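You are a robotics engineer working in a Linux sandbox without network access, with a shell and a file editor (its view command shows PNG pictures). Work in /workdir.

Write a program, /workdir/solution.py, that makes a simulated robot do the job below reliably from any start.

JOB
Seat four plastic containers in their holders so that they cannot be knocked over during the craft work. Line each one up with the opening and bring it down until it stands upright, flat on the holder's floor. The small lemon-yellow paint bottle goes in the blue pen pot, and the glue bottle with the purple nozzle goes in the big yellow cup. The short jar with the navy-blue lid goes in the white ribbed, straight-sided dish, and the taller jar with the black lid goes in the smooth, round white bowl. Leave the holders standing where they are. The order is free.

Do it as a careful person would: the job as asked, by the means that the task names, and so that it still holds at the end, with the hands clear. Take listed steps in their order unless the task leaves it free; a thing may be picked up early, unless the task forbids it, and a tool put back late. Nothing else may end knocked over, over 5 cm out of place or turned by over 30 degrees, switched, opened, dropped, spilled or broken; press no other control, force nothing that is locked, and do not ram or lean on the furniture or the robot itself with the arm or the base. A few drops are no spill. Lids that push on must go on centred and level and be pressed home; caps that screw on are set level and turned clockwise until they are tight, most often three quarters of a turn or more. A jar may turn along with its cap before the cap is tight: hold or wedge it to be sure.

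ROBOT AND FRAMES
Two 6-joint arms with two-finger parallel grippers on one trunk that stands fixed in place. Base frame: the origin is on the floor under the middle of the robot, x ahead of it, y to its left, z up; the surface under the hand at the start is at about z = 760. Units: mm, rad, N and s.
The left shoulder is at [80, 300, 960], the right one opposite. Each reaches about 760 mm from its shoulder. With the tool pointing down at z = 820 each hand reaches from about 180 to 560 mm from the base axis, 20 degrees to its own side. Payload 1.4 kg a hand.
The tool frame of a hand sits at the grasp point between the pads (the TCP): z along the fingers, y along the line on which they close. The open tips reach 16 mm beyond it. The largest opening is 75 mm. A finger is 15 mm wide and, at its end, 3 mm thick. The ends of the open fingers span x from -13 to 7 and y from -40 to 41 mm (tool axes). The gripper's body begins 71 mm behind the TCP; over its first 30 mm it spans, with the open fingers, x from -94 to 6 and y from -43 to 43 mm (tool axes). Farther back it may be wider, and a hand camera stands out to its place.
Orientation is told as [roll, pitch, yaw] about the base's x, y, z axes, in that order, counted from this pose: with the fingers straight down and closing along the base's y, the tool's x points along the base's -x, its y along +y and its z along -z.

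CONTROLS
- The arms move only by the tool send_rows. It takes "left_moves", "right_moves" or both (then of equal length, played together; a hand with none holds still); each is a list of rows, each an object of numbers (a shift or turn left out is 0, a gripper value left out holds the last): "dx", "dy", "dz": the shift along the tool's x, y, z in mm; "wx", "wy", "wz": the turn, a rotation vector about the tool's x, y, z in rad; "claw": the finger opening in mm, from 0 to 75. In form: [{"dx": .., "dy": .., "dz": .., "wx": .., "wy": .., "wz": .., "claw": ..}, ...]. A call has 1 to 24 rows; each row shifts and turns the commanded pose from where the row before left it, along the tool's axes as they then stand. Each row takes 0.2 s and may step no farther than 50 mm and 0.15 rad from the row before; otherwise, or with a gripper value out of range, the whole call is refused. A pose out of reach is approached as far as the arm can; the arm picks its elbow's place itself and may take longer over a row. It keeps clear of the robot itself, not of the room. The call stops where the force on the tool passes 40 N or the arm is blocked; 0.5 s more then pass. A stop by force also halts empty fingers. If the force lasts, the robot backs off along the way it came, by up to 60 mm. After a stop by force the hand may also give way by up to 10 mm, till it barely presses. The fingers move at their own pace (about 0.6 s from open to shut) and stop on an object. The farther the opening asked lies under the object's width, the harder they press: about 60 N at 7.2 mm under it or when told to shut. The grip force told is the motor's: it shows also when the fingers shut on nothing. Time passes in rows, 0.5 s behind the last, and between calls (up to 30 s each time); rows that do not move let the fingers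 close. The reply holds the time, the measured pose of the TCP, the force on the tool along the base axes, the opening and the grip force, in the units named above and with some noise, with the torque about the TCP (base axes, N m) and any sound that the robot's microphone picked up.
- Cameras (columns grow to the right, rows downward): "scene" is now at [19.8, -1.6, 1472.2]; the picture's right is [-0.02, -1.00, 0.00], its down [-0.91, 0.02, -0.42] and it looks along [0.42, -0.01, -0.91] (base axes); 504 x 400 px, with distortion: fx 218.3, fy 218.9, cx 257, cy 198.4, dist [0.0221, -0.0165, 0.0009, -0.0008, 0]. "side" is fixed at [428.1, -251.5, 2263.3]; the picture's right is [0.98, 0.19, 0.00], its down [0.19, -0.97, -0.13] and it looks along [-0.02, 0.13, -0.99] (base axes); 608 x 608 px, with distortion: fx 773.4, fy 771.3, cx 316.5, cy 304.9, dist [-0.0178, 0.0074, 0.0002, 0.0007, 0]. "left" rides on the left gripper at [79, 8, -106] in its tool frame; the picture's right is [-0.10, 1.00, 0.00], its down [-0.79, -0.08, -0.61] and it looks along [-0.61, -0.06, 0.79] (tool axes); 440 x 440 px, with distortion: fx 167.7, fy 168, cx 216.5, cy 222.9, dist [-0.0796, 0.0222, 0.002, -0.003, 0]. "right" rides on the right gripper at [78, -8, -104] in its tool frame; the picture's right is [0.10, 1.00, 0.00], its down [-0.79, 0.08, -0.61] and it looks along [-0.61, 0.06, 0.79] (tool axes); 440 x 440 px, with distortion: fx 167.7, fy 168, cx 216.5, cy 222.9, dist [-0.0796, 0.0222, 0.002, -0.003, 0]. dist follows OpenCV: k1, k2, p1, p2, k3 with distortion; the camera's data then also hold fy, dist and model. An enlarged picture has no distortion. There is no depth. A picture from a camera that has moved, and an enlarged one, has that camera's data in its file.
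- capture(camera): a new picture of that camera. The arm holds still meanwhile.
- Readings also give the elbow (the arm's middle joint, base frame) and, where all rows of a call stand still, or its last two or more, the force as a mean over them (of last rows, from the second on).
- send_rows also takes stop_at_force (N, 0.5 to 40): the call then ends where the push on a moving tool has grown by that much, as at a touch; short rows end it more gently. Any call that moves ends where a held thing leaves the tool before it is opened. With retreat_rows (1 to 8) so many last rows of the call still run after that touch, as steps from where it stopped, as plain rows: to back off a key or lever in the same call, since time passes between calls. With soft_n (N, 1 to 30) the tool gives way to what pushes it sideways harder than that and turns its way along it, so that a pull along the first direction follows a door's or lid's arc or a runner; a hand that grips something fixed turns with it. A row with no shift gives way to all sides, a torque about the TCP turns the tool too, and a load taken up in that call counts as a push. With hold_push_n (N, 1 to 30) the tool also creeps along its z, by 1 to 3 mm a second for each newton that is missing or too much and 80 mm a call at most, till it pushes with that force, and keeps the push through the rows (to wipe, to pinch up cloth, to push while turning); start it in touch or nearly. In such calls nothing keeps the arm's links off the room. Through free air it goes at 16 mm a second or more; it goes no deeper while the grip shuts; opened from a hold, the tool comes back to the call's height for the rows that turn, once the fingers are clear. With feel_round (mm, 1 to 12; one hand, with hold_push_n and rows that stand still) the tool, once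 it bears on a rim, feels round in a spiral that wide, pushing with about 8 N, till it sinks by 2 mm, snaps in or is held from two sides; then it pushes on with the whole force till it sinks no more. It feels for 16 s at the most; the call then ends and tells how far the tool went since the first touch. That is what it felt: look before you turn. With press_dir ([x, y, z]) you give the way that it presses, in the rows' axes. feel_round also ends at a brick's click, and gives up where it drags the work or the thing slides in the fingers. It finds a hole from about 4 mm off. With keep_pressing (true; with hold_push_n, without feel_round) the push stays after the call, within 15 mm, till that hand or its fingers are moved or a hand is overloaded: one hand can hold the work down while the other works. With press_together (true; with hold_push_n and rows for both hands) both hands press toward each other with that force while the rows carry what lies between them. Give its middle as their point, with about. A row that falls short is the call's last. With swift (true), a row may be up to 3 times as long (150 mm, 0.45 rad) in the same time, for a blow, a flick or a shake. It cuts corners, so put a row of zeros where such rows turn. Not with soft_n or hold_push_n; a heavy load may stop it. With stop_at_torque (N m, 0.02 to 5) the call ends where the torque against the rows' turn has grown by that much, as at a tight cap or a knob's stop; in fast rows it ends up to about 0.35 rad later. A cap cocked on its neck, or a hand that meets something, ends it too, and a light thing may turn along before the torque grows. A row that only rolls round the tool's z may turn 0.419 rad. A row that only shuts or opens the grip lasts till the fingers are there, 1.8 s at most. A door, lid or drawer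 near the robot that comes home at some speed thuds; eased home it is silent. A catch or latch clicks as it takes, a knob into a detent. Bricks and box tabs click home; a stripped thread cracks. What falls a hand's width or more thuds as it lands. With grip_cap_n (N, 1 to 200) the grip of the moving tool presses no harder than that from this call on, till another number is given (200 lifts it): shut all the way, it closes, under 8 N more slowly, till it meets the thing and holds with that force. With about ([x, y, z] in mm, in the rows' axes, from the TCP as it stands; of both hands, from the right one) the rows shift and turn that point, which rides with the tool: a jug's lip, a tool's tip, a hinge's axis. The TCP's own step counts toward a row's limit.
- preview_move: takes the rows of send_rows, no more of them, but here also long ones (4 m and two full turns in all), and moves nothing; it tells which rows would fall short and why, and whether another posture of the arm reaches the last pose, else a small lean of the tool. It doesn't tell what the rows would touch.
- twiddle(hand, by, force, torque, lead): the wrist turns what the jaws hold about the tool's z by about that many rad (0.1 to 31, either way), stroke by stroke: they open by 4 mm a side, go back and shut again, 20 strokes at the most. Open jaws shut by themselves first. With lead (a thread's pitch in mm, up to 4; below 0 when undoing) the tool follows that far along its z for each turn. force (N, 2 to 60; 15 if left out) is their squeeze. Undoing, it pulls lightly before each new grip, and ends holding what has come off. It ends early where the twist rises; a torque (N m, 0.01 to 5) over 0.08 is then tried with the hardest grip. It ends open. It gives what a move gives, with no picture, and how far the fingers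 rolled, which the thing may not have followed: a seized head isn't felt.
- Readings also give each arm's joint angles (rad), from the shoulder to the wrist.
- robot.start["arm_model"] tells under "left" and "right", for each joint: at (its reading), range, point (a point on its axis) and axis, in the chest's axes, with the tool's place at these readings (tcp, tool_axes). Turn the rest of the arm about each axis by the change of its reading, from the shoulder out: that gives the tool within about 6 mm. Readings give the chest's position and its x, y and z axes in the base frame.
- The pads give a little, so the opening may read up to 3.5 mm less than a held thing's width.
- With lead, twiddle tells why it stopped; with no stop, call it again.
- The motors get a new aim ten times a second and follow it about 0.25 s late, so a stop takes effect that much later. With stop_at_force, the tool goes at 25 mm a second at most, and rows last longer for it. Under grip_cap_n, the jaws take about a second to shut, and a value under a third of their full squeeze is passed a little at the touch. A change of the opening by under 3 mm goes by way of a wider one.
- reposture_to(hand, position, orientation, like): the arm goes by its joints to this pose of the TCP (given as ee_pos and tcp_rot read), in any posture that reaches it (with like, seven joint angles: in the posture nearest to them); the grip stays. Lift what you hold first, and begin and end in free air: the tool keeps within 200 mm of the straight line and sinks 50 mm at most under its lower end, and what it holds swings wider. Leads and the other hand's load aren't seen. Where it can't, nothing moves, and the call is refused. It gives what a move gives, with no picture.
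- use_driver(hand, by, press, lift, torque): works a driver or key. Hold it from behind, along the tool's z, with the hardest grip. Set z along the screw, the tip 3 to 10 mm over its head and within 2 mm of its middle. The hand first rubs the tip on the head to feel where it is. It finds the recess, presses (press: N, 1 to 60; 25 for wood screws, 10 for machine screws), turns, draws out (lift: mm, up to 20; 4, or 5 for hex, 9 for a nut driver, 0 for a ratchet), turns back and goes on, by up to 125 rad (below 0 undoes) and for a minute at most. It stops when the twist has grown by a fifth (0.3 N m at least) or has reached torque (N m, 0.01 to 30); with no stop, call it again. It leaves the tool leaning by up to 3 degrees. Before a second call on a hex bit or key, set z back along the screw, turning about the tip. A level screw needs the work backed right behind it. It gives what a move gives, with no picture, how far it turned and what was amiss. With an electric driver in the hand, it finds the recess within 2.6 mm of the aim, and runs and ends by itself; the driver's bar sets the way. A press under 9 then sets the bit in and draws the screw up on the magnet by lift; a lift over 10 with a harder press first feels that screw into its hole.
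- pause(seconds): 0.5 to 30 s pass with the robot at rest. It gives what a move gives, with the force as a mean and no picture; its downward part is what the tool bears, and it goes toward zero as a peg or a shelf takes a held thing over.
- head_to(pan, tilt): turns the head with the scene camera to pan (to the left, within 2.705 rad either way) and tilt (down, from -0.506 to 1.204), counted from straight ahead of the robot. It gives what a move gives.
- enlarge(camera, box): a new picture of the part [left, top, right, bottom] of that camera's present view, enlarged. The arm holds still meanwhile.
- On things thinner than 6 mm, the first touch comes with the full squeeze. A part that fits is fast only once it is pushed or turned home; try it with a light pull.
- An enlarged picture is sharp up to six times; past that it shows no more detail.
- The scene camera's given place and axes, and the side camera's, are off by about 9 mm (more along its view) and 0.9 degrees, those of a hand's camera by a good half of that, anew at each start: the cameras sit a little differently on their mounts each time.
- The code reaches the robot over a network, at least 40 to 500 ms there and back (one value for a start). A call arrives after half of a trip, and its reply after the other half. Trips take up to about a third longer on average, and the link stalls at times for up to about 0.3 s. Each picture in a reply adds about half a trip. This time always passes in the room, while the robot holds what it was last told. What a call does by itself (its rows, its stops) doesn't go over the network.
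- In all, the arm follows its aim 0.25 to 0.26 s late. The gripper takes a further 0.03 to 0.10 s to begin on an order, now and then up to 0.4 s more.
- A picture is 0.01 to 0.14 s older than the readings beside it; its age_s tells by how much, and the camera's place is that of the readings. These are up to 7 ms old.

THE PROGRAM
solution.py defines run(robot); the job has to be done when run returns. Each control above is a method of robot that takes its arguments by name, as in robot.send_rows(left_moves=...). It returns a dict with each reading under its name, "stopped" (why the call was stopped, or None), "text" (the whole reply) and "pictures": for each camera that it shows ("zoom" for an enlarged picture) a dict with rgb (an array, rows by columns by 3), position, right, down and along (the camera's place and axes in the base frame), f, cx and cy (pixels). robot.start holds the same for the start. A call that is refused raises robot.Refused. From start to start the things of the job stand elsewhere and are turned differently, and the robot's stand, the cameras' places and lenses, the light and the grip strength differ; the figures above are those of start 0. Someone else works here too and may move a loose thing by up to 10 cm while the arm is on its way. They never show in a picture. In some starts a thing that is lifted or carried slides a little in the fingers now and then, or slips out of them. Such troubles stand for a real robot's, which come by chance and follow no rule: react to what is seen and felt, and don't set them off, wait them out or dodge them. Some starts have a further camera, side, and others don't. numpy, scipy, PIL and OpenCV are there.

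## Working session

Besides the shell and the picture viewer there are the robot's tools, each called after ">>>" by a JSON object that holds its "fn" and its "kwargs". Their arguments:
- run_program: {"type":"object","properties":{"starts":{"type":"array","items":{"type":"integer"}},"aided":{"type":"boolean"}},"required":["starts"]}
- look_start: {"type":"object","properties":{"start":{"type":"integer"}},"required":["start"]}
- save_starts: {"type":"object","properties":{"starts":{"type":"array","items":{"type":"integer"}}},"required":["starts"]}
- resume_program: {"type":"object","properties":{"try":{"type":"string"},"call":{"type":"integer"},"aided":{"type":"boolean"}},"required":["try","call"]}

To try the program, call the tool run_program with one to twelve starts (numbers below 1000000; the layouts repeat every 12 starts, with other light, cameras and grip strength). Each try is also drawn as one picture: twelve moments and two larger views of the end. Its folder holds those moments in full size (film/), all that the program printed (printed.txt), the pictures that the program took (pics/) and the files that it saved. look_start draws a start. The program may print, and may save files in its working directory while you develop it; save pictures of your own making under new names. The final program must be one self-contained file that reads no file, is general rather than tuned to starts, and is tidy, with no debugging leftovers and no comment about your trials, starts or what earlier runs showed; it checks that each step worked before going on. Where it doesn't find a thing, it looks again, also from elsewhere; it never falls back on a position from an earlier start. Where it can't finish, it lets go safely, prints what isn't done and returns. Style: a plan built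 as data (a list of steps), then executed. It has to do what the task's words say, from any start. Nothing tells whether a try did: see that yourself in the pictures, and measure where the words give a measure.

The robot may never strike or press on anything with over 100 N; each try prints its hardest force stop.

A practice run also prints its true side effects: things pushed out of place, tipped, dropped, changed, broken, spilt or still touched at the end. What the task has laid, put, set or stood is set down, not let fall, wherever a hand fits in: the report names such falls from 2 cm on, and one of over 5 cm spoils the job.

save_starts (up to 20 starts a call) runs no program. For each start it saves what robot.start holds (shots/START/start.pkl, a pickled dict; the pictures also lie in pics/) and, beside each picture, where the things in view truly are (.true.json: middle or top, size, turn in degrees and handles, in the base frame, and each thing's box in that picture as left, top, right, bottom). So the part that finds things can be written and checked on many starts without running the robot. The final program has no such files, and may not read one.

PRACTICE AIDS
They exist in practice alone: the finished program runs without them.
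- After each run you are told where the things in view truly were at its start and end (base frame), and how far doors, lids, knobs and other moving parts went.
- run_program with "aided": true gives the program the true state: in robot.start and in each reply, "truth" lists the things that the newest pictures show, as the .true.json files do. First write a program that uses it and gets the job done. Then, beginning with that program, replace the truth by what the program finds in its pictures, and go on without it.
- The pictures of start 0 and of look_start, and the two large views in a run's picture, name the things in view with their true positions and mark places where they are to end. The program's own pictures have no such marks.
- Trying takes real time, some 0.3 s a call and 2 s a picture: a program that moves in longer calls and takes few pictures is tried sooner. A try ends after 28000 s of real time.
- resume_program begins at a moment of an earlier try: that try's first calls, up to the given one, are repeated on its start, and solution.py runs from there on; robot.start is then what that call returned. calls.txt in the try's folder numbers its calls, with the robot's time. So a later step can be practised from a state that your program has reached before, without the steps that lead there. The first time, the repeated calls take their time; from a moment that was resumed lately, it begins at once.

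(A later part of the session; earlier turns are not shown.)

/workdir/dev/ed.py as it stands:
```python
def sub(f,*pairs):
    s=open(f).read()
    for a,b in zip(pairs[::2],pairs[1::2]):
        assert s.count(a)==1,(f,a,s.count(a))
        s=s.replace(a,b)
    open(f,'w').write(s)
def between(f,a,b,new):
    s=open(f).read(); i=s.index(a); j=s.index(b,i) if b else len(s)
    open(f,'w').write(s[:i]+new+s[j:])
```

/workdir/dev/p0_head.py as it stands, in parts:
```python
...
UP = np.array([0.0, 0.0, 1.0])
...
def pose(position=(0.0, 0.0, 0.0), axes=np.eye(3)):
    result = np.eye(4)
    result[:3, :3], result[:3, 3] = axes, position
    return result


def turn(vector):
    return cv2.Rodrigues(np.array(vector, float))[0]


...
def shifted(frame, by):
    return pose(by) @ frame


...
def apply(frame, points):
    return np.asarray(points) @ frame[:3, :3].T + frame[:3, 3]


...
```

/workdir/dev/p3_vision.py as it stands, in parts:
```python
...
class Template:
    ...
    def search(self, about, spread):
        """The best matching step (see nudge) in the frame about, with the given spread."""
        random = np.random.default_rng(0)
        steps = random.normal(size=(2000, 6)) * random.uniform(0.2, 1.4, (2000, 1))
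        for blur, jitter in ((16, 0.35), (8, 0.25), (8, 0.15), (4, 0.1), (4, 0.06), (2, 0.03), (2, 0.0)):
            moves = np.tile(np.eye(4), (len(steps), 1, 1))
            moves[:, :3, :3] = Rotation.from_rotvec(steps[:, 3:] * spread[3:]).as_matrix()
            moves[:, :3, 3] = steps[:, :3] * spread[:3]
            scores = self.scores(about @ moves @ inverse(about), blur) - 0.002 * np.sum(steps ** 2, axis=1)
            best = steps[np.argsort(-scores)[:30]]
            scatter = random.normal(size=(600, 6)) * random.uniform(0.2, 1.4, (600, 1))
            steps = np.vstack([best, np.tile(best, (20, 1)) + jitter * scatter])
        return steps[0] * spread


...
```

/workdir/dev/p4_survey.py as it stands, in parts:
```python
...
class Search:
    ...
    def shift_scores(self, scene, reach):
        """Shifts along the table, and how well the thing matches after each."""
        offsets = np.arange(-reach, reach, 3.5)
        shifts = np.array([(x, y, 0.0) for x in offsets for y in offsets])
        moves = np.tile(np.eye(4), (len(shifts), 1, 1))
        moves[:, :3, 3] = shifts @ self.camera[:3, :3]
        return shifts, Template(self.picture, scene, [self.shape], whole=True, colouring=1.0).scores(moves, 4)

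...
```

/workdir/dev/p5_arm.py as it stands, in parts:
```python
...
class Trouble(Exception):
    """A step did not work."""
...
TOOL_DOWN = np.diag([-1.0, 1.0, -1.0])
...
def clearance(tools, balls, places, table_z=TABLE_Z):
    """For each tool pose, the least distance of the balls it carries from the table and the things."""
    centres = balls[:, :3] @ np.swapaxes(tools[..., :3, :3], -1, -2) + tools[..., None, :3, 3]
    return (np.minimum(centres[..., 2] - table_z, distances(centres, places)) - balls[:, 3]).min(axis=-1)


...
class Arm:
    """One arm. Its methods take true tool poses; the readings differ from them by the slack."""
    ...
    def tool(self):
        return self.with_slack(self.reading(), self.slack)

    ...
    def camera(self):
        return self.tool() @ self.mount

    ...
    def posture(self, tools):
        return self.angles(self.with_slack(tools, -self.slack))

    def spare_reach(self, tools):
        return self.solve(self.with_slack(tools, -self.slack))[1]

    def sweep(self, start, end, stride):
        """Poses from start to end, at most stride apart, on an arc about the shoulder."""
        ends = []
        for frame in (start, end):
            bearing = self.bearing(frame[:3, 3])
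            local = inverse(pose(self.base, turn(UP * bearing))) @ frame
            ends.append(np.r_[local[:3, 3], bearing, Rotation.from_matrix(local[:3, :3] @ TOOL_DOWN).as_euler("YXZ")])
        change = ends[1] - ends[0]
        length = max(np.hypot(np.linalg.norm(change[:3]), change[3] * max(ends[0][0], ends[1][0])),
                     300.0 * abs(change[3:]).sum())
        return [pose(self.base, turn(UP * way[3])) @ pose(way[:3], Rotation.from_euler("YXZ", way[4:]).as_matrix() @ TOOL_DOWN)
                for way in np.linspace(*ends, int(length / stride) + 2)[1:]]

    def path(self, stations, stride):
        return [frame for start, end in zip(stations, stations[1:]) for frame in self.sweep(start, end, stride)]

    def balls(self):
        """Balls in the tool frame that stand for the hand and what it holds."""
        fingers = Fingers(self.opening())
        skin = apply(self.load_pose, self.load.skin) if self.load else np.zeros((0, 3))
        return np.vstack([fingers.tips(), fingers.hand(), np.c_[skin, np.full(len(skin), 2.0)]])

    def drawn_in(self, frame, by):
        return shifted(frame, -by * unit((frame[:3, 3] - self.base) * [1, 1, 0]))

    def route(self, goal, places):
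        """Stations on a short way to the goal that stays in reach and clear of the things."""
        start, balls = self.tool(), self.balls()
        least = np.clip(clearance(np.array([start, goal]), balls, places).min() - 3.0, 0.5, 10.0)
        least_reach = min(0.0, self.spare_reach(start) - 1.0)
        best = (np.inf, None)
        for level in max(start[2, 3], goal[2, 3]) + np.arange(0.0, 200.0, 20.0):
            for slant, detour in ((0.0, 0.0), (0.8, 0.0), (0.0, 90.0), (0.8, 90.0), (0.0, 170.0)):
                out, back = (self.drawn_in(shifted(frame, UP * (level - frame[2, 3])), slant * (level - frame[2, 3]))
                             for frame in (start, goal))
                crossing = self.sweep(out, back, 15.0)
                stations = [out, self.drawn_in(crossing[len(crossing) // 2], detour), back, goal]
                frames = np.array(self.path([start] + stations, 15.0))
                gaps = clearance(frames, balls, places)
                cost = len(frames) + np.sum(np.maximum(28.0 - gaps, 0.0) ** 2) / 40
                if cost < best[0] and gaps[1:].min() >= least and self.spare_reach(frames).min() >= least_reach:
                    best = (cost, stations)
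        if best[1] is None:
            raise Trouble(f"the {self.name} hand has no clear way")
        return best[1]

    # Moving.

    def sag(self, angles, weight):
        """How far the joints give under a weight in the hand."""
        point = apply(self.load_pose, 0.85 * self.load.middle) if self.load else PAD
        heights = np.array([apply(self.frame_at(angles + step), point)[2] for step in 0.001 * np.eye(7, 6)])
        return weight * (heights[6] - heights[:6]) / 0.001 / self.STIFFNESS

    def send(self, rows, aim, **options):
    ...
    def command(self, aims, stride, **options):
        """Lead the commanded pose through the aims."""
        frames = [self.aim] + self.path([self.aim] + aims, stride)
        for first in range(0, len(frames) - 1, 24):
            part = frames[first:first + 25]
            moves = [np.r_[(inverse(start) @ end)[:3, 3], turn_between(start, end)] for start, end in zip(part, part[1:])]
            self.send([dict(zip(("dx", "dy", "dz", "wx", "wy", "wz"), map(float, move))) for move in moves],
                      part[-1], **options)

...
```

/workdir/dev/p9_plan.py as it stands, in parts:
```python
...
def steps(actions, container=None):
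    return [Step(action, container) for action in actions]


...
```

```bash
cd /workdir/dev && cat p8_job.py p9_plan.py debug.py pl.py
```

```text
# ---------------------------------------------------------------- the steps of the job

def settled(frame):
    """The pose that a container takes when it is let go nearly upright."""
    return aligned(frame, pose(frame[:3, 3])) if lean(frame) < 0.15 else frame


def check_seat(container, frame, holder_frame):
    holder = HOLDER_OF[container]
    if apart(frame, holder_frame) > holder.bore - container.radius + 5.0:
        raise Trouble(f"the {container.name} is not in the {holder.name}")
    if frame[2, 3] - TABLE_Z > holder.floor + 7.0:
        raise Trouble(f"the {container.name} is not all the way down in the {holder.name}")
    if lean(frame) > np.radians(5.0):
        raise Trouble(f"the {container.name} leans in the {holder.name}")


class Job:
    """The steps that a plan is made of. Each takes the container concerned and raises Trouble if it fails."""

    def __init__(self, robot):
        self.arms = [Arm(robot, "left"), Arm(robot, "right")]
        self.table = Table(robot)
        self.ready, self.seated = set(), set()
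        self.arm = None         # the arm that is out over the table
        self.transfer = None    # what that arm is doing
        self.origin = None      # the container's pose when the transfer was chosen

    # Looking.

    def clear_view(self, _):
        """Raise both hands and swing them aside; measure how their cameras sit."""
        for arm in self.arms:
            if arm not in self.ready:
                self.ready.add(arm)
                self.arm = arm
                arm.follow([arm.drawn_in(shifted(arm.tool(), UP * 105.0), 8.0), arm.parked()])
                self.arm = None
            if arm.mount is arm.told_mount and not arm.find_mount():
                arm.follow([arm.station(0.0, 260.0, 280.0, 1.1)])
                arm.find_mount()
                arm.follow([arm.parked()])

    def survey(self, _):
        self.table.survey()
        self.seated = set(filter(self.table.in_holder, self.seated))

    def find(self, container):
        """Look from the hands for a container or its holder that the head camera has missed."""
        for shape in (HOLDER_OF[container], container):
            for arm in self.arms:
                for bearing in (0.2, -0.25, -0.7):
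                    if shape in self.table.missing:
                        self.arm = arm
                        arm.follow(arm.route(arm.station(bearing, 430.0, 255.0, 0.45), self.table.places))
                        self.table.look(arm, sought=[shape])
                self.withdraw(container)
            if shape in self.table.missing:
                raise Trouble(f"the {shape.name} was not found")

    # Choosing.

    def present_grip(self):
        return replace(self.transfer.grip, tool=inverse(self.arm.load_pose), cost=0.0)

    def choose(self, container):
        """Choose the grip, unless the container is in the hand already, and where the container goes."""
        planner = Planner(self.arms, self.table, container)
        if self.holding():
            transfer = planner.best([self.present_grip()], self.arm.load_place())
        else:
            self.origin = self.table.places[container]
            transfer = planner.best(planner.grips(self.origin), self.origin)
        if not transfer:
            raise Trouble(f"no hand has the room and the reach to move the {container.name}")
        if self.arm not in (None, transfer.grip.arm):
            raise Trouble(f"the {container.name} is now better placed for the other hand")
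        self.transfer = transfer
        trace_transfer(transfer)

    def choose_spot(self, container):
        planner = Planner(self.arms, self.table, container)
        grips, place = [self.present_grip()], self.arm.load_place()
        transfer = planner.onto_table(grips, place, UPRIGHT) or planner.onto_table(grips, place, LYING)
        if not transfer:
            raise Trouble(f"there is no free spot for the {container.name}")
        self.transfer = transfer
        trace_transfer(transfer)

    # Where the tool has to be, and getting there.

    def holding(self):
        return bool(self.arm and self.arm.load)

    def at_container(self, container, rise=0.0, back=0.0):
        return backed_off(aligned(self.origin, self.table.places[container]) @ self.transfer.grip.tool, rise, back)

    def at_goal(self, rise):
        """The tool's pose with the held container straight over where it is to go."""
        transfer, held = self.transfer, self.arm.load_pose
        holder = transfer.holder
        goal = shifted(self.table.places[holder], UP * holder.floor) if holder else transfer.goal
        return aligned(transfer.goal @ transfer.grip.tool @ held, shifted(goal, UP * rise)) @ inverse(held)

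    def depth(self):
        """How far the container goes down inside the holder."""
        holder = self.transfer.holder
        return holder.height - holder.floor if holder else 10.0

    def travel(self, container, goal_of, wanted):
        """Go to a pose near the wanted thing; choose anew if that has been moved meanwhile."""
        for _ in range(4):
            expected = self.table.places.get(wanted)
            self.arm.follow(self.arm.route(goal_of(), self.table.places))
            self.table.look(self.arm, wanted)
            if wanted and displaced(expected, self.table.places[wanted]):
                self.choose(container)
            elif self.arm.miss(goal_of()) < 30.0:
                return
        raise Trouble(f"the {self.arm.name} hand does not get to its place")

    def line_up(self, goal_of, wanted, tolerance):
        """Edge to a pose near the wanted thing, looking after every move."""
        arm, expected = self.arm, self.table.places.get(wanted)
        for _ in range(4):
            arm.settle_at(goal_of(), 0.7 * tolerance)
            self.table.look(arm, wanted)
            if wanted and displaced(expected, self.table.places[wanted]):
                raise Trouble(f"the {wanted.name} has moved")
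            trace(" miss", (arm.tool() - goal_of())[:3, 3], np.degrees(turn_between(goal_of(), arm.tool())), arm.miss(goal_of()), arm.opening())
            if arm.miss(goal_of()) < tolerance:
                return
        if arm.miss(goal_of()) > 2 * tolerance:
            raise Trouble(f"the {arm.name} hand does not line up")

    # Taking a container.

    def approach(self, container):
        self.arm = self.transfer.grip.arm
        self.travel(container, lambda: self.at_container(container, HOVER, STAND_OFF), container)
        self.arm.set_fingers(self.transfer.grip.opening)
        self.line_up(lambda: self.at_container(container, HOVER), container, 4.0)

    def grasp(self, container):
        arm = self.arm
        self.line_up(lambda: self.at_container(container), container, 2.2)
        arm.set_fingers(0.0)
        trace(" closed", arm.opening(), arm.state[arm.name + "_grasp_force"])
        if abs(arm.opening() - self.transfer.grip.width) > 6.0:
            raise Trouble(f"the fingers did not close on the {container.name}")
        arm.load, arm.held_at = container, arm.opening()
        arm.load_pose = inverse(arm.tool()) @ self.table.take(container)

    def lift(self, container):
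        """Raise the container off the table, and over the rim of a holder that it is in."""
        arm = self.arm
        skin = apply(arm.load_place(), container.skin)
        rims = [shape.height for shape, frame in self.table.places.items()
                if np.linalg.norm(skin[:, :2] - frame[:2, 3], axis=1).min() < shape.bore]
        arm.edge_to(shifted(arm.tool(), UP * max(TABLE_Z + max(rims, default=10.0) + 15.0 - skin[:, 2].min(), 5.0)))
        self.table.look(arm)

    def check_hold(self, container):
        pads = apply(inverse(self.arm.load_pose), PAD)
        if np.linalg.norm(pads - apply(self.transfer.grip.tool, PAD)) > 13.0:
            raise Trouble(f"the {container.name} has slid too far to be carried")

    # Putting it down.

    def carry(self, container):
        self.travel(container, lambda: self.at_goal(self.depth() + OVER_RIM), self.transfer.holder)
        self.line_up(lambda: self.at_goal(self.depth() + 10.0), self.transfer.holder, 4.0)

    def lower(self, container):
        arm, holder = self.arm, self.transfer.holder
        for rise in np.arange(15.0, self.depth() - 10.0, 50.0)[::-1]:
            self.line_up(lambda: self.at_goal(rise), holder, 3.0)
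        arm.touch_down(self.at_goal(0.0 if holder else 6.0), 30.0)
        if holder:
            self.table.look(arm, holder)
            trace("  rest", arm.load_place()[:3, 3] - self.table.places[holder][:3, 3], np.degrees(lean(arm.load_place())), arm.force())
            check_seat(container, arm.load_place(), self.table.places[holder])

    def sink(self, container):
        """Lower the container onto whatever is under it."""
        self.arm.touch_down(self.arm.tool(), apply(self.arm.load_place(), container.middle)[2] - TABLE_Z)

    def release(self, _):
        """Loosen the fingers and draw them up."""
        arm = self.arm
        if self.holding():
            self.table.put(arm.load, settled(arm.load_place()))
            arm.load = None
        if arm:
            arm.set_fingers(arm.opening() + LOOSE)
            goals = [backed_off(arm.tool(), rise) for rise in (45.0, 30.0, 15.0)]
            arm.edge_to(next((goal for goal in goals if arm.spare_reach(goal) > 0.0), arm.tool()))

    def inspect(self, container):
        """See that the container, let go, stands upright on its holder's floor."""
        arm, table, holder = self.arm, self.table, self.transfer.holder
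        if holder:
            picture = table.look(arm, holder)
            scene = seen_from(arm.camera(), table.places)
            frame = track(picture, scene, container, scene[container], np.array([4.0, 4.0, 3.0, 0.08, 0.08, 0.03]))
            if frame is None:
                raise Trouble(f"the {container.name} is not seen in the {holder.name}")
            frame = arm.camera() @ frame
            trace("  seat", (frame - table.places[holder])[:3, 3], np.degrees(lean(frame)))
            check_seat(container, frame, table.places[holder])
            table.put(container, settled(frame))
            self.seated.add(container)

    def withdraw(self, _):
        if self.arm:
            self.arm.follow(self.arm.route(self.arm.parked(), self.table.places))
            self.arm.set_fingers(WIDE_OPEN)
            self.arm = None


# ---------------------------------------------------------------- the plan

Step = namedtuple("Step", "action container")

TRANSFER = (Job.find, Job.choose, Job.approach, Job.grasp, Job.lift, Job.check_hold,
            Job.carry, Job.lower, Job.release, Job.inspect, Job.withdraw, Job.survey)
SET_ASIDE = (Job.lift, Job.choose_spot, Job.carry, Job.lower, Job.release)
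MOST_PLANS, MOST_FAILURES = 40, 8


def steps(actions, container=None):
    return [Step(action, container) for action in actions]


def plan_for(containers):
    plan = steps((Job.clear_view, Job.survey))
    for container in containers:
        plan += steps(TRANSFER, container)
    return plan


def execute(job, plan):
    """Carry out the steps in turn. Gives the step that failed, if one did."""
    for step in plan:
        trace(step.action.__name__.upper(), step.container)
        try:
            step.action(job, step.container)
        except Trouble as trouble:
            print(f"{step.action.__name__}: {trouble}")
            trace("TROUBLE", trouble)
            return step
    return None


def recover(job):
    """Set down what is held, on a free spot or else straight below, and get the hand clear."""
    for actions in (SET_ASIDE, (Job.sink,)):
        if job.holding():
            execute(job, steps(actions, job.arm.load))
    for step in steps((Job.release, Job.withdraw)):
        execute(job, [step])


def run(robot):
    job, failures = Job(robot), Counter()
    for _ in range(MOST_PLANS):
        left = [container for container in HOLDER_OF
                if container not in job.seated and failures[container] < MOST_FAILURES]
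        if not left:
            break
        failed = execute(job, plan_for(sorted(left, key=lambda container: failures[container] // 2)))
        if failed:
            failures[failed.container] += 1
            recover(job)
    for container, holder in HOLDER_OF.items():
        if container not in job.seated:
            print(f"Not done: the {container.name} is not seated in the {holder.name}.")


# ---- development only
import pickle as _pk, time as _tm
np.set_printoptions(precision=1, suppress=True, linewidth=200)
_SH = dict(zip(THINGS, ['pnt', 'glu', 'sjar', 'tjar', 'pot', 'cup', 'dish', 'bowl']))
_NM = dict(zip(['paint bottle', 'glue bottle', 'blue paint jar', 'black paint jar', 'pen pot', 'yellow cup', 'mixing dish', 'bead bowl'], _SH.values()))
_LOG, _TXT, _FITS = [], [], []


def _fmt(a):
    if isinstance(a, Shape): return _SH[a]
    if isinstance(a, dict): return ' '.join(f'{_fmt(k)}={_fmt(v)}' for k, v in a.items())
    if isinstance(a, (float, np.floating)): return '%.2f' % a
    return str(a)


def trace(*a): _TXT.append(f'[{len(_LOG)}] ' + ' '.join(map(_fmt, a)))


def trace_fit(picture, scene, support, held=None):
    _FITS.append((len(_LOG), np.packbits(picture.free), {_SH[s]: v for s, v in scene.items()}, {**{_SH[s]: v for s, v in support.items()}, 'held': _SH.get(held)}))


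def trace_guess(*a): pass


def trace_place(shape, frame):
    if lean(frame) > 0.01: trace('    place', shape, apply(frame, shape.middle), 'lean %.0f dir %.0f' % (np.degrees(lean(frame)), np.degrees(np.arctan2(frame[1, 2], frame[0, 2]))))


def trace_transfer(t):
    g = t.grip
    trace('transfer', g.arm.name, 't %.0f h %.0f op %.0f' % (np.degrees(np.arctan2(-g.tool[2, 0], -g.tool[2, 2])), apply(g.tool, PAD)[2], g.opening), g.cost, 'to', t.holder, t.goal[:3, 3], 'lean %.0f' % np.degrees(lean(t.goal)), np.degrees(g.arm.posture(t.goal @ g.tool)[3:]), t.cost)


class _Rec:
    def __init__(s, r): s._r = r; s.start = r.start; s.Refused = r.Refused; s._t = {}; s._note(r.start)
    def _note(s, r):
        for t in r.get('truth', []):
            n = _NM.get(t['name'])
            if n:
                v = (t['centre'], t['tilt'], t['yaw'] if t['tilt'] > 9 else '')
                if s._t.get(n, v) != v: trace('      TRUE', n, *v)
                s._t[n] = v
    def __getattr__(s, n):
        def call(**k):
            r = getattr(s._r, n)(**k)
            _LOG.append((n, k, r)); s._note(r)
            if r.get('stopped'): trace('      STOP', r['stopped'])
            for l in r['text'].split('\n'):
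                if any(w in l for w in ('reach', 'sound', 'heard')): trace('      TEXT', l[:150])
            return r
        return call


_run = run


def run(robot):
    try: _run(_Rec(robot))
    finally:
        open('trace.txt', 'w').write('\n'.join(_TXT) + '\n')
        _pk.dump((robot.start, _LOG, _FITS), open('log.pkl', 'wb'))
# offline planner test: normal and fallen cases
from tools import *
rng=np.random.default_rng(int(sys.argv[1]))
runs=sorted(os.path.basename(p) for p in glob.glob('../runs/01[12]_*'))
def sim(job,c,out):
    for k in range(4):
        job.arm=None
        t0=time.time(); job.choose(c); t=job.transfer; g=t.grip; arm=job.arm=g.arm
        out.append('%s t%.0f h%.0f %.0f->%s %.0f (%.0fs)'%(arm.name[0],np.degrees(np.arctan2(-g.tool[2,0],-g.tool[2,2])),apply(g.tool,PAD)[2],g.cost,'SEAT' if t.holder else 'lean%.0f'%np.degrees(lean(t.goal)),t.cost,time.time()-t0))
        def at(f): arm.reading=lambda: f
        arm.opening=lambda: 75.0
        at(arm.parked()); arm.route(job.at_container(c,HOVER,STAND_OFF),job.table.places)
        at(job.at_container(c)); arm.opening=lambda: g.width
        arm.load=c; arm.load_pose=inverse(arm.tool())@job.table.take(c)
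        at(shifted(arm.tool(),UP*25)); st=arm.route(job.at_goal(job.depth()+OVER_RIM),job.table.places)
        at(job.at_goal(0)); job.table.put(c,arm.load_place()); arm.load=None
        arm.opening=lambda: min(75,g.width+10)
        at(backed_off(arm.tool(),45)); arm.route(arm.parked(),job.table.places)
        if t.holder: return
for n in range(int(sys.argv[2])):
    run=runs[n%12] if sys.argv[3]=='normal' else rng.choice(runs)
    st=pickle.load(open(f'../shots/{run.split("start")[1]}/start.pkl','rb')); T=true_map({t['name']:t for t in load(run)[0]['truth']})
    class R: start=st
    job=Job(R)
    for s,f in T.items(): job.table.put(s,f)
    cs=list(HOLDER_OF); out=[]
    try:
        if sys.argv[3]=='normal':
            for c in cs: sim(job,c,out)
        else:
            k=rng.integers(4); c=cs[k]
            for d in cs[:k]: job.table.put(d,shifted(T[HOLDER_OF[d]],UP*HOLDER_OF[d].floor))
            while 1:
                u=rng.uniform(); p=T[c][:3,3]*u+(1-u)*T[HOLDER_OF[c]][:3,3]+np.r_[rng.normal(size=2)*45,0]
                f=pose(p)@resting(c,turn(UP*rng.uniform(0,6.3))@turn((np.pi if k>1 and rng.uniform()<.25 else np.pi/2,0,0)))
                if distances(apply(f,c.skin),without(job.table.places,c)).min()>0 and p[0]>380: break
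            job.table.put(c,f); out.append(desc(c,f)+' gap %.0f'%distances(apply(f,c.skin),without(job.table.places,c)).min())
            sim(job,c,out)
    except Trouble as e: out.append('!!!! '+str(e))
    print(run[9:],' | '.join(out),flush=True)
```

```bash
cd /workdir/dev && cat tools.py sv.py ed.py show.py ov.py && cat a.txt b.txt && ls ../runs ../shots | tr '\n' ' '
```

```text
import pickle,sys,time,glob,os
import numpy as np
from mont import mont
np.set_printoptions(precision=1,suppress=True,linewidth=200)
HERE=os.path.dirname(os.path.abspath(__file__))
for f in sorted(glob.glob(HERE+'/p[0-9]*.py')): exec(compile(open(f).read(),f,'exec'))
NAMES=dict(zip(['paint bottle','glue bottle','blue paint jar','black paint jar','pen pot','yellow cup','mixing dish','bead bowl'],THINGS))
SHORT=dict(zip(THINGS,['pnt','glu','sjar','tjar','pot','cup','dish','bowl']))
def true_map(truth): return {s:pose([*truth[n]['centre'][:2],760],turn([0,0,np.radians(truth[n]['yaw'])])) for n,s in NAMES.items()}
def draw(rgb,pic,scene,k=2,col=(0,255,0)):
    im=cv2.resize(rgb,None,fx=k,fy=k,interpolation=cv2.INTER_CUBIC)
    for s,F in scene.items():
        P,_=visible_edges(pic,scene,s,4)
        for u in pic.project(apply(F,P)):
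            x,y=np.rint((u+.5)*k-.5).astype(int); im[y:y+1+(k>1),x:x+1+(k>1)]=col
    return im


_SH=SHORT
def _f(a):
    if isinstance(a,Shape): return SHORT[a]
    if isinstance(a,dict): return ' '.join(f'{_f(k)}={_f(v)}' for k,v in a.items())
    return '%.2f'%a if isinstance(a,(float,np.floating)) else str(a)
OPT=dict(trace='-v' in sys.argv,guess='-g' in sys.argv)
def trace(*a):
    if OPT['trace']: print(*map(_f,a))
def trace_fit(*a): pass
def desc(shape,frame): return '%s %s lean %.0f dir %.0f'%(SHORT[shape],apply(frame,shape.middle).round(),np.degrees(lean(frame)),np.degrees(np.arctan2(frame[1,2],frame[0,2])))
GUESSES=[]
def trace_guess(shape,frame,support,colour,count,merit):
    GUESSES.append((shape,frame,support,colour,count,merit))
    if OPT['guess'] and merit>0.25: print('     ?',desc(shape,frame),'sup %.2f col %.2f n %d merit %.2f'%(support,colour,count,merit))
_s=open(HERE+'/debug.py').read(); exec(_s[_s.index('def trace_place'):_s.index('class _Rec')])
def load(run): return pickle.load(open(glob.glob(f'{HERE}/../runs/{run}/log.pkl')[0],'rb'))
# sv.py run... : replay the head surveys
from tools import *
for run in [a for a in sys.argv[1:] if a[0]!='-']:
    st,L,_=load(run)
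    class R:
        start=st
        def head_to(**k): pass
        def enlarge(**k): return Q.pop(0)
    tb=Table(R);T={t['name']:t for t in st['truth']}
    for i,(n,k,r) in enumerate(L):
        if n=='head_to' and k['pan']==0:
            Q=[l[2] for l in L[i+1:i+4]]
            for q in Q: T.update({t['name']:t for t in q['truth']})
            t0=time.time();miss=tb.survey_from(k['pan'],k['tilt'],set(THINGS));tb.missing|=miss
            E={s:apply(tb.places[s],s.middle)-T[nm]['centre'] for nm,s in NAMES.items() if s in tb.places and s not in miss}
            med=np.median(list(E.values()),axis=0)*[1,1,0]
            print(run,i+1,'%.1fs'%(time.time()-t0),'missing',[SHORT[s] for s in miss],*['\n    %s err %s true tilt %d yaw %d'%(desc(s,tb.places[s]),(E[s]-med).round(),T[nm]['tilt'],T[nm]['yaw']) for nm,s in NAMES.items() if s in E and (np.linalg.norm(E[s]-med)>14 or T[nm]['tilt']>4 or lean(tb.places[s])>.01)])
def sub(f,*pairs):
    s=open(f).read()
    for a,b in zip(pairs[::2],pairs[1::2]):
        assert s.count(a)==1,(f,a,s.count(a))
        s=s.replace(a,b)
    open(f,'w').write(s)
def between(f,a,b,new):
    s=open(f).read(); i=s.index(a); j=s.index(b,i) if b else len(s)
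    open(f,'w').write(s[:i]+new+s[j:])
import pickle,sys,numpy as np
np.set_printoptions(precision=2,suppress=True,linewidth=200)
st,log,fits=pickle.load(open(f'../runs/{sys.argv[1]}/log.pkl','rb'))
for i in map(int,sys.argv[2:]):
    n,k,r=log[i-1]
    print('---',i,n,{a:b for a,b in k.items() if 'moves' not in a})
    for a,b in k.items():
        if 'moves' in a:
            print(a); print(np.array([[row.get(c,0) for c in ('dx','dy','dz','wx','wy','wz','claw')] for row in b]))
            side=a.split('_')[0]
            print('\n'.join(l[:200] for l in r['text'].split('\n') if not l.startswith(('left' if side=='right' else 'right')) and not l.startswith(('chest','head','truth','tru')))[:1200])
# ov.py run call... : overlays of logged fits
from tools import *
S={v:k for k,v in SHORT.items()}
ims=[]
for a in sys.argv[1:]:
    if not a.isdigit(): st,L,F=pickle.load(open(glob.glob(f'../runs/{a}/log.pkl')[0],'rb'));continue
    shot=L[int(a)-1][2]['pictures']['zoom'];pic=Picture(shot);f=[f for f in F if f[0]==int(a)]
    ims.append(draw(shot['rgb'],pic,{S[k]:v for k,v in f[-1][2].items()} if f else {},3)[int(os.environ.get("Y0",0)):,int(os.environ.get("X0",0)):1344-int(os.environ.get("X0",0))])
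mont(ims,min(len(ims),3),'../v/a.png',min(len(ims),3)*560 if len(ims)>2 else None)
11 tjar [451. 319. 794.] lean 90 dir 23 gap 48 | l t130 h85 21->lean90 2062 (1s) | r t70 h85 977->lean0 1759 (1s) | l t35 h85 1->SEAT 2 (0s)
6 sjar [530. 115. 789.] lean 90 dir -179 gap 21 | l t-40 h46 341->lean0 1078 (3s) | !!!! the left hand has no clear way
11 pnt [429.  44. 778.] lean 90 dir -119 gap 9 | r t-50 h89 226->lean0 1012 (3s) | r t35 h89 1->SEAT 3 (0s)
11 glu [ 392. -263.  781.] lean 90 dir 141 gap 23 | r t60 h139 761->lean0 929 (1s) | r t40 h139 2->SEAT 3 (0s)
7 sjar [484.  81. 789.] lean 90 dir 94 gap 17 | l t-40 h46 1327->lean0 2027 (3s) | l t35 h46 2->SEAT 3 (0s)
9 sjar [433. 192. 789.] lean 90 dir -141 gap 18 | l t50 h46 910->lean0 1017 (3s) | l t35 h46 1->SEAT 2 (0s)
8 sjar [459. 156. 789.] lean 90 dir 141 gap 7 | l t-40 h46 337->lean0 1053 (3s) | !!!! the left hand has no clear way
9 sjar [509. 142. 789.] lean 90 dir -14 gap 28 | !!!! no hand has the room and the reach to move the jar with the navy-blue lid
6 glu [ 450. -150.  781.] lean 90 dir 24 gap 41 | l t-100 h139 1577->lean90 41239 (0s) | l t-70 h139 2120->lean0 3503 (1s) | r t40 h139 1->SEAT 3 (0s)
0 tjar [445. 262. 794.] lean 90 dir -2 gap 30 | l t130 h85 2->lean90 1920 (1s) | r t70 h85 858->lean0 1637 (2s) | l t35 h85 2->SEAT 3 (0s)
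6 glu [ 505. -227.  781.] lean 90 dir -44 gap 5 | !!!! no hand has the room and the reach to move the glue bottle
2 pnt [ 476. -178.  778.] lean 90 dir 72 gap 76 | l t60 h89 2479->lean0 2606 (2s) | r t45 h89 10->SEAT 19 (0s)
14 pnt [ 552. -101.  778.] lean 90 dir 23 gap 8 | !!!! no hand has the room and the reach to move the lemon-yellow paint bottle
5 pnt [392. -36. 778.] lean 90 dir 159 gap 48 | r t60 h89 857->lean0 976 (2s) | r t35 h89 2->SEAT 3 (0s)
10 tjar [469. 263. 806.] lean 180 dir 100 gap 41 | l t-120 h22 484->lean90 2731 (2s) | !!!! the left hand has no clear way
2 sjar [525.  57. 789.] lean 90 dir -45 gap 3 | l t130 h20 1312->lean90 3258 (3s) | r t60 h53 1407->lean0 1894 (3s) | !!!! the right hand has no clear way
8 pnt [525.  50. 778.] lean 90 dir 9 gap 46 | r t130 h89 814->lean90 5257 (1s) | l t60 h55 3774->lean0 4187 (2s) | !!!! the left hand has no clear way
4 tjar [480. 217. 794.] lean 90 dir 152 gap 7 | l t-50 h85 23->lean0 811 (1s) | l t35 h85 2->SEAT 4 (0s)
4 tjar [415. 207. 794.] lean 90 dir -22 gap 54 | l t130 h85 4->lean90 2960 (2s) | r t-70 h85 1160->lean0 2740 (1s) | !!!! the right hand has no clear way
14 tjar [524. 257. 794.] lean 90 dir -116 gap 10 | l t-60 h85 526->lean0 1337 (1s) | l t35 h85 1->SEAT 3 (0s)
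14 tjar [540. 286. 794.] lean 90 dir -131 gap 6 | l t-60 h85 159->lean0 993 (1s) | l t35 h85 1->SEAT 3 (0s)
11 sjar [505. 169. 789.] lean 90 dir -151 gap 47 | r t-40 h46 328->lean0 1147 (3s) | l t35 h46 1->SEAT 2 (0s)
2 tjar [567. 324. 806.] lean 180 dir -54 gap 12 | l t-120 h22 483->lean90 2802 (1s) | !!!! the left hand has no clear way
14 tjar [569. 327. 794.] lean 90 dir 49 gap 11 | l t120 h85 98->lean90 1658 (1s) | r t70 h85 528->lean0 1310 (1s) | l t35 h85 1->SEAT 3 (0s)
7 tjar [447. 272. 806.] lean 180 dir -28 gap 66 | l t-120 h22 483->lean90 2716 (1s) | !!!! the left hand has no clear way
7 tjar [516. 295. 806.] lean 180 dir -102 gap 1 | l t-120 h22 483->lean90 2767 (1s) | !!!! the left hand has no clear way
2 tjar [568. 267. 794.] lean 90 dir -115 gap 0 | l t-70 h85 1237->lean0 2861 (1s) | l t35 h85 1->SEAT 3 (0s)
2 glu [ 464. -289.  781.] lean 90 dir -122 gap 56 | r t60 h139 726->lean0 863 (1s) | r t45 h139 10->SEAT 20 (0s)
11 sjar [648.  75. 790.] lean 180 dir -172 gap 33 | l t-130 h20 1157->lean90 3407 (2s) | r t-50 h46 57->lean0 1068 (3s) | l t35 h46 1->SEAT 2 (0s)
8 glu [412. -85. 781.] lean 90 dir 128 gap 1 | l t-50 h139 56->lean0 953 (1s) | !!!! the left hand has no clear way
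0 sjar [464. 199. 789.] lean 90 dir -89 gap 54 | r t-40 h46 411->lean0 1229 (4s) | l t35 h46 1->SEAT 3 (0s)
7 tjar [381. 393. 794.] lean 90 dir 141 gap 148 | l t60 h85 563->lean0 704 (2s) | l t35 h85 1->SEAT 3 (0s)
../runs: 002_start2 003_start3 003_start6 004_start9 005_start10 005_start11 005_start5 005_start8 006_start0 007_start0 008_start0 009_start0 010_start0 010_start3 011_start0 011_start2 011_start4 011_start6 012_start10 012_start11 012_start14 012_start15 012_start5 012_start7 012_start8 012_start9  ../shots: 0 10 11 12 14 15 16 17 18 19 2 3 4 5 6 7 8 9 
```

View /workdir/start0/pics/000_scene.png

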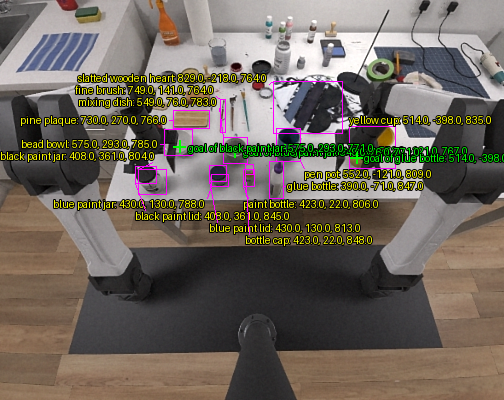

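```bash
cd /workdir/dev && python3 - <<'E'
from ed import *
s=open('pl.py').read()
if 'DIAG' not in s:
    s=s.replace("def sim(job,c,out):","""_route=Arm.route
def DIAG(self,goal,places):
    try: return _route(self,goal,places)
    except Trouble:
        start,balls=self.tool(),self.balls()
        print('  ROUTE load',bool(self.load),'gaps',clearance(np.array([start,goal]),balls,places),'reach',self.spare_reach(np.array([start,goal])),'start',start[:3,3],np.degrees(self.posture(start)),'goal',goal[:3,3],np.degrees(self.posture(goal)))
        for level in max(start[2, 3], goal[2, 3]) + np.arange(0.0, 200.0, 60.0):
            o=[]
            for slant, detour in ((0.0, 0.0), (0.8, 0.0), (0.0, 90.0), (0.8, 90.0), (0.0, 170.0)):
                out, back = (self.drawn_in(shifted(frame, UP * (level - frame[2, 3])), slant * (level - frame[2, 3])) for frame in (start, goal))
                crossing = self.sweep(out, back, 15.0)
                stations = [out, self.drawn_in(crossing[len(crossing) // 2], detour), back, goal]
                frames = np.array(self.path([start] + stations, 15.0)); gaps = clearance(frames, balls, places); r=self.spare_reach(frames)
                o.append('g%.0f@%d r%.0f@%d/%d'%(gaps[1:].min(),gaps[1:].argmin()+1,r.min(),r.argmin(),len(r)))
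            print('     ',round(level),o,np.degrees(self.posture(frames[r.argmin()])))
        raise
Arm.route=DIAG
def sim(job,c,out):""")
    open('pl.py','w').write(s)
E
(python3 pl.py 1 16 fallen > a.txt &  python3 pl.py 2 16 fallen > b.txt; wait); grep -h -A2 ROUTE a.txt b.txt | cut -c1-260
```

```text
  ROUTE load False gaps [ 23.3 263.2] reach [ 64.6 107.4] start [492.4 148.4 856.4] [-37.  -38.3  60.2  60.1  39.6  80.8] goal [ 177.9  531.6 1040. ] [  63.  -113.2   99.3   55.8   -0.     0. ]
      1040 ['g51@1 r-53@12/102', 'g45@1 r-3@15/105', 'g51@1 r-53@12/102', 'g45@1 r-3@15/105', 'g51@1 r-53@12/102'] [-37.  -39.5  19.9 101.7  39.6  80.8]
      1100 ['g52@1 r-108@16/110', 'g46@1 r-57@20/115', 'g52@1 r-108@16/110', 'g46@1 r-57@20/115', 'g52@1 r-110@21/110'] [-33.1 -37.8   0.  118.   38.   74.6]
--
  ROUTE load False gaps [ 23.3 263.2] reach [ 88.3 107.4] start [444.8  94.2 856.4] [-46.8 -43.5  70.   55.4  39.7  81.2] goal [ 178.   531.6 1040. ] [  63.  -113.2   99.3   55.8    0.    -0. ]
      1040 ['g39@1 r-25@12/105', 'g45@1 r-2@15/108', 'g39@1 r-25@12/105', 'g45@1 r-2@15/108', 'g39@1 r-25@12/105'] [-46.8 -49.8  38.2  93.6  39.7  81.2]
      1100 ['g39@1 r-113@16/113', 'g46@1 r-59@20/118', 'g39@1 r-113@16/113', 'g46@1 r-59@20/118', 'g39@1 r-113@17/113'] [-46.  -37.3   0.  118.9  39.3  79.9]
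--
  ROUTE load False gaps [ 17.2 263.2] reach [ 89.2 107.2] start [458.  310.1 844.8] [ 18.3 -45.6  71.1  61.  -28.3 -69.1] goal [ 177.9  531.5 1040. ] [  63.  -113.2   99.3   55.8   -0.     0. ]
      1040 ['g39@1 r-60@13/91', 'g27@1 r-25@16/94', 'g39@1 r-60@13/91', 'g27@1 r-25@16/94', 'g39@1 r-60@13/91'] [ 18.3 -49.5  32.4 103.6 -28.3 -69.1]
      1100 ['g40@1 r-136@17/99', 'g27@1 r-81@21/104', 'g40@1 r-136@17/99', 'g27@1 r-81@21/104', 'g40@1 r-137@20/99'] [ 21.1 -40.8   0.  125.8 -27.6 -65.3]
--
  ROUTE load False gaps [263.2  40.6] reach [107.4  20. ] start [ 177.9 -531.8 1040. ] [ -63.  -113.2   99.3   55.8    0.     0. ] goal [471.5 -53.  876. ] [ 16.  -29.8  35.8  72.6  35.5  49.9]
      1040 ['g41@89 r-74@78/90', 'g41@93 r-7@78/94', 'g41@89 r-74@78/90', 'g41@93 r-7@78/94', 'g41@89 r-77@73/90'] [  9.5 -32.    0.  108.5  33.8  45.3]
      1100 ['g41@97 r-92@82/98', 'g41@103 r-53@83/104', 'g41@97 r-94@67/98', 'g41@103 r-53@83/104', 'g41@97 r-100@71/98'] [  1.5 -41.2   0.  115.2  31.8  39.8]
--
  ROUTE load False gaps [263.2  44.6] reach [107.4  36.3] start [ 178.   531.6 1040. ] [  63.  -113.2   99.3   55.8    0.    -0. ] goal [432.6  73.4 869.1] [-16.3 -34.9  46.2  75.1 -30.  -50.9]
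      1040 ['g45@93 r-106@81/94', 'g45@96 r-29@81/97', 'g45@93 r-106@81/94', 'g45@96 r-29@81/97', 'g45@93 r-106@78/94'] [-12.5 -32.1   0.  116.9 -29.1 -48.2]
      1100 ['g45@101 r-124@85/102', 'g45@106 r-76@86/107', 'g45@101 r-124@85/102', 'g45@106 r-76@86/107', 'g45@101 r-127@75/102'] [ -3.7 -41.5   0.  122.9 -27.3 -41.8]
--
  ROUTE load False gaps [263.2  41.4] reach [107.4  12.8] start [ 177.9 -531.7 1040. ] [ -63.  -113.2   99.4   55.7    0.     0. ] goal [ 444.4 -131.   890.8] [  20.4  -61.1   74.3   60.6   22.1 -110.9]
      1040 ['g41@97 r-37@87/98', 'g41@100 r-5@87/101', 'g41@97 r-37@87/98', 'g41@100 r-5@87/101', 'g41@97 r-37@87/98'] [  20.4  -57.6   34.3   97.1   22.1 -110.9]
      1100 ['g41@105 r-115@91/106', 'g41@110 r-58@92/111', 'g41@105 r-115@91/106', 'g41@110 r-58@92/111', 'g41@105 r-117@87/106'] [  16.8  -47.8    0.   120.    21.2 -105.6]
--
  ROUTE load False gaps [ 17.2 263.2] reach [ 50.6 107.4] start [491.  337.1 845.1] [ 20.2 -36.1  53.7  69.9 -28.  -67. ] goal [ 177.9  531.6 1040. ] [  63.  -113.2   99.3   55.8   -0.     0. ]
      1040 ['g41@1 r-112@12/88', 'g27@1 r-29@16/92', 'g41@1 r-112@12/88', 'g27@1 r-29@16/92', 'g41@1 r-112@12/88'] [ 20.2 -31.2   0.  118.7 -28.  -67. ]
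      1100 ['g41@1 r-131@16/96', 'g27@1 r-80@21/102', 'g41@1 r-131@16/96', 'g27@1 r-80@21/102', 'g41@1 r-132@24/96'] [ 27.4 -41.2   0.  124.3 -25.8 -57.1]
--
  ROUTE load False gaps [ 17.2 263.2] reach [119.2 107.4] start [411.3 343.6 845.3] [ 26.3 -55.6  88.7  52.4 -28.7 -71.4] goal [ 177.7  531.6 1040. ] [  63.  -113.2   99.3   55.8   -0.     0. ]
      1040 ['g41@1 r-24@12/88', 'g27@1 r-27@16/92', 'g41@1 r-24@12/88', 'g27@1 r-27@16/92', 'g41@1 r-24@12/88'] [ 26.3 -65.2  57.2  93.5 -28.7 -71.4]
      1100 ['g41@1 r-83@16/96', 'g27@1 r-89@21/102', 'g41@1 r-83@16/96', 'g27@1 r-89@21/102', 'g41@1 r-83@16/96'] [ 26.3 -60.1  35.2 110.3 -28.7 -71.4]
--
  ROUTE load False gaps [ 17.2 263.2] reach [119.5 107.4] start [411.3 343.6 844.8] [ 26.3 -55.6  88.7  52.3 -28.7 -71.4] goal [ 177.7  531.6 1040. ] [  63.  -113.2   99.3   55.8   -0.     0. ]
      1040 ['g39@1 r-24@13/89', 'g27@1 r-28@16/92', 'g39@1 r-24@13/89', 'g27@1 r-28@16/92', 'g39@1 r-24@13/89'] [ 26.3 -65.2  57.2  93.5 -28.7 -71.4]
      1100 ['g40@1 r-83@17/97', 'g28@1 r-90@21/102', 'g40@1 r-83@17/97', 'g28@1 r-90@21/102', 'g40@1 r-83@17/97'] [ 26.3 -60.1  35.2 110.3 -28.7 -71.4]
--
  ROUTE load True gaps [-1.3 26. ] reach [179.7  77.2] start [377.  -41.3 811.7] [-46.3 -59.6 100.1  -4.1  -3.4   4. ] goal [407.4  32.3 931.5] [-58.4 -55.2  78.1  51.5  50.   92.5]
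      931 ['g-2@42 r77@75/77', 'g-2@1 r77@78/80', 'g-1@1 r77@75/77', 'g-2@1 r77@78/80', 'g-1@1 r77@75/77'] [-58.4 -55.2  78.1  51.5  50.   92.5]
      991 ['g-1@1 r77@79/85', 'g-2@1 r77@89/90', 'g-1@1 r77@79/85', 'g-2@1 r77@89/90', 'g-1@1 r77@79/85'] [-58.4 -59.1  70.1  63.4  50.   92.5]
```

```bash
cd /workdir/dev && python3 - <<'E'
from ed import *
between('p5_arm.py','    def route(self','    # Moving.','''    def ways(self, start, goal):
        """Stations on some ways from start to goal: up, across or round the near side, and down."""
        low, high = sorted((start[2, 3], goal[2, 3]))
        for level in np.arange(high + 200.0, low, -25.0):
            rises = [max(level - frame[2, 3], 0.0) for frame in (start, goal)]
            for slant, detour in ((0.0, 0.0), (0.8, 0.0), (0.0, 90.0), (0.8, 90.0), (0.0, 170.0)):
                out, back = (self.drawn_in(shifted(frame, UP * rise), slant * rise)
                             for frame, rise in zip((start, goal), rises))
                crossing = self.sweep(out, back, 30.0)
                yield [out, self.drawn_in(crossing[len(crossing) // 2], detour), back, goal]

    def route(self, goal, places):
        """Stations on a short way to the goal that stays in reach and clear of the things."""
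        start, balls = self.tool(), self.balls()
        least = np.clip(clearance(np.array([start, goal]), balls, places).min() - 3.0, 0.5, 10.0)
        least_reach = min(0.0, self.spare_reach(start) - 1.0)
        best = (np.inf, None)
        for stations in self.ways(start, goal):
            frames = self.path([start] + stations, 15.0)
            if len(frames) < best[0] and self.spare_reach(frames).min() >= least_reach:
                gaps = clearance(frames, balls, places)
                cost = len(frames) + np.sum(np.maximum(28.0 - gaps, 0.0) ** 2) / 40
                rising = np.abs(frames[:, :2] - start[:2]).max(axis=(1, 2)) < 1e-3
                if cost < best[0] and np.all(rising | (gaps >= least)):
                    best = (cost, stations)
        if best[1] is None:
            raise Trouble(f"the {self.name} hand has no clear way")
        return best[1]

''')
between('p5_arm.py','        return [pose(self.base, turn(UP * way[3]))','    def balls','''        way = np.linspace(*ends, int(length / stride) + 2)[1:]
        swing = Rotation.from_rotvec(way[:, 3:4] * UP)
        return poses(self.base + swing.apply(way[:, :3]), swing * Rotation.from_euler("YXZ", way[:, 4:])) @ pose(axes=TOOL_DOWN)

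    def path(self, stations, stride):
        return np.vstack([self.sweep(start, end, stride) for start, end in zip(stations, stations[1:])])

''')
sub('p5_arm.py','frames = [self.aim] + self.path([self.aim] + aims, stride)','frames = [self.aim, *self.path([self.aim] + aims, stride)]')
sub('p0_head.py','def turn(vector):','''def poses(positions, rotations):
    result = np.tile(np.eye(4), (len(positions), 1, 1))
    result[:, :3, :3], result[:, :3, 3] = rotations.as_matrix(), positions
    return result


def turn(vector):''')
sub('p3_vision.py','''            moves = np.tile(np.eye(4), (len(steps), 1, 1))
            moves[:, :3, :3] = Rotation.from_rotvec(steps[:, 3:] * spread[3:]).as_matrix()
            moves[:, :3, 3] = steps[:, :3] * spread[:3]
''','''            moves = poses(steps[:, :3] * spread[:3], Rotation.from_rotvec(steps[:, 3:] * spread[3:]))
''')
sub('p4_survey.py','''        moves = np.tile(np.eye(4), (len(shifts), 1, 1))
        moves[:, :3, 3] = shifts @ self.camera[:3, :3]
''','''        moves = poses(shifts @ self.camera[:3, :3], Rotation.identity())
''')
between('pl.py',"        for level in","        raise\nArm.route","")
E
(python3 pl.py 1 16 fallen > a.txt &  python3 pl.py 2 16 fallen > b.txt; wait); grep -h -e ROUTE -e '!!!' a.txt b.txt | cut -c1-260; time python3 pl.py 1 12 normal
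```

```text
9 sjar [509. 142. 789.] lean 90 dir -14 gap 28 | !!!! no hand has the room and the reach to move the jar with the navy-blue lid
6 glu [ 505. -227.  781.] lean 90 dir -44 gap 5 | !!!! no hand has the room and the reach to move the glue bottle
14 pnt [ 552. -101.  778.] lean 90 dir 23 gap 8 | !!!! no hand has the room and the reach to move the lemon-yellow paint bottle
0 r t35 h139 1->SEAT 2 (0s) | r t35 h89 1->SEAT 2 (0s) | l t35 h85 1->SEAT 2 (0s) | l t35 h46 2->SEAT 4 (0s)
2 r t45 h139 9->SEAT 19 (0s) | r t45 h89 9->SEAT 19 (0s) | l t35 h85 1->SEAT 3 (0s) | l t35 h46 1->SEAT 2 (0s)
4 r t35 h139 1->SEAT 3 (0s) | r t35 h89 2->SEAT 3 (0s) | l t35 h85 2->SEAT 3 (0s) | l t35 h46 1->SEAT 2 (0s)
6 r t40 h139 1->SEAT 3 (0s) | r t40 h89 2->SEAT 4 (0s) | l t35 h85 2->SEAT 4 (0s) | l t40 h46 1->SEAT 3 (0s)
10 r t35 h139 1->SEAT 2 (0s) | r t40 h89 1->SEAT 3 (0s) | l t35 h85 1->SEAT 2 (0s) | l t35 h46 1->SEAT 2 (0s)
11 r t40 h139 1->SEAT 3 (0s) | r t35 h89 1->SEAT 3 (0s) | l t35 h85 1->SEAT 2 (0s) | l t35 h46 2->SEAT 4 (0s)
14 r t45 h139 9->SEAT 19 (0s) | r t45 h89 9->SEAT 19 (0s) | l t35 h85 1->SEAT 3 (0s) | l t35 h46 1->SEAT 2 (0s)
15 r t40 h139 2->SEAT 3 (0s) | r t40 h89 3->SEAT 4 (0s) | l t35 h85 2->SEAT 4 (0s) | l t40 h46 1->SEAT 3 (0s)
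5 r t35 h139 1->SEAT 2 (0s) | r t35 h89 1->SEAT 2 (0s) | l t35 h85 2->SEAT 3 (0s) | l t35 h46 2->SEAT 3 (0s)
7 r t35 h139 1->SEAT 2 (0s) | r t35 h89 1->SEAT 3 (0s) | l t35 h85 1->SEAT 2 (0s) | l t35 h46 2->SEAT 3 (0s)
8 r t40 h139 1->SEAT 3 (0s) | l t40 h89 1->SEAT 2 (0s) | l t35 h85 2->SEAT 3 (0s) | l t35 h46 1->SEAT 3 (0s)
9 r t35 h139 1->SEAT 3 (0s) | r t35 h89 2->SEAT 3 (0s) | l t35 h85 1->SEAT 2 (0s) | l t40 h46 57->SEAT 59 (0s)
real	0m28.910s
user	0m28.794s
sys	0m0.296s
```

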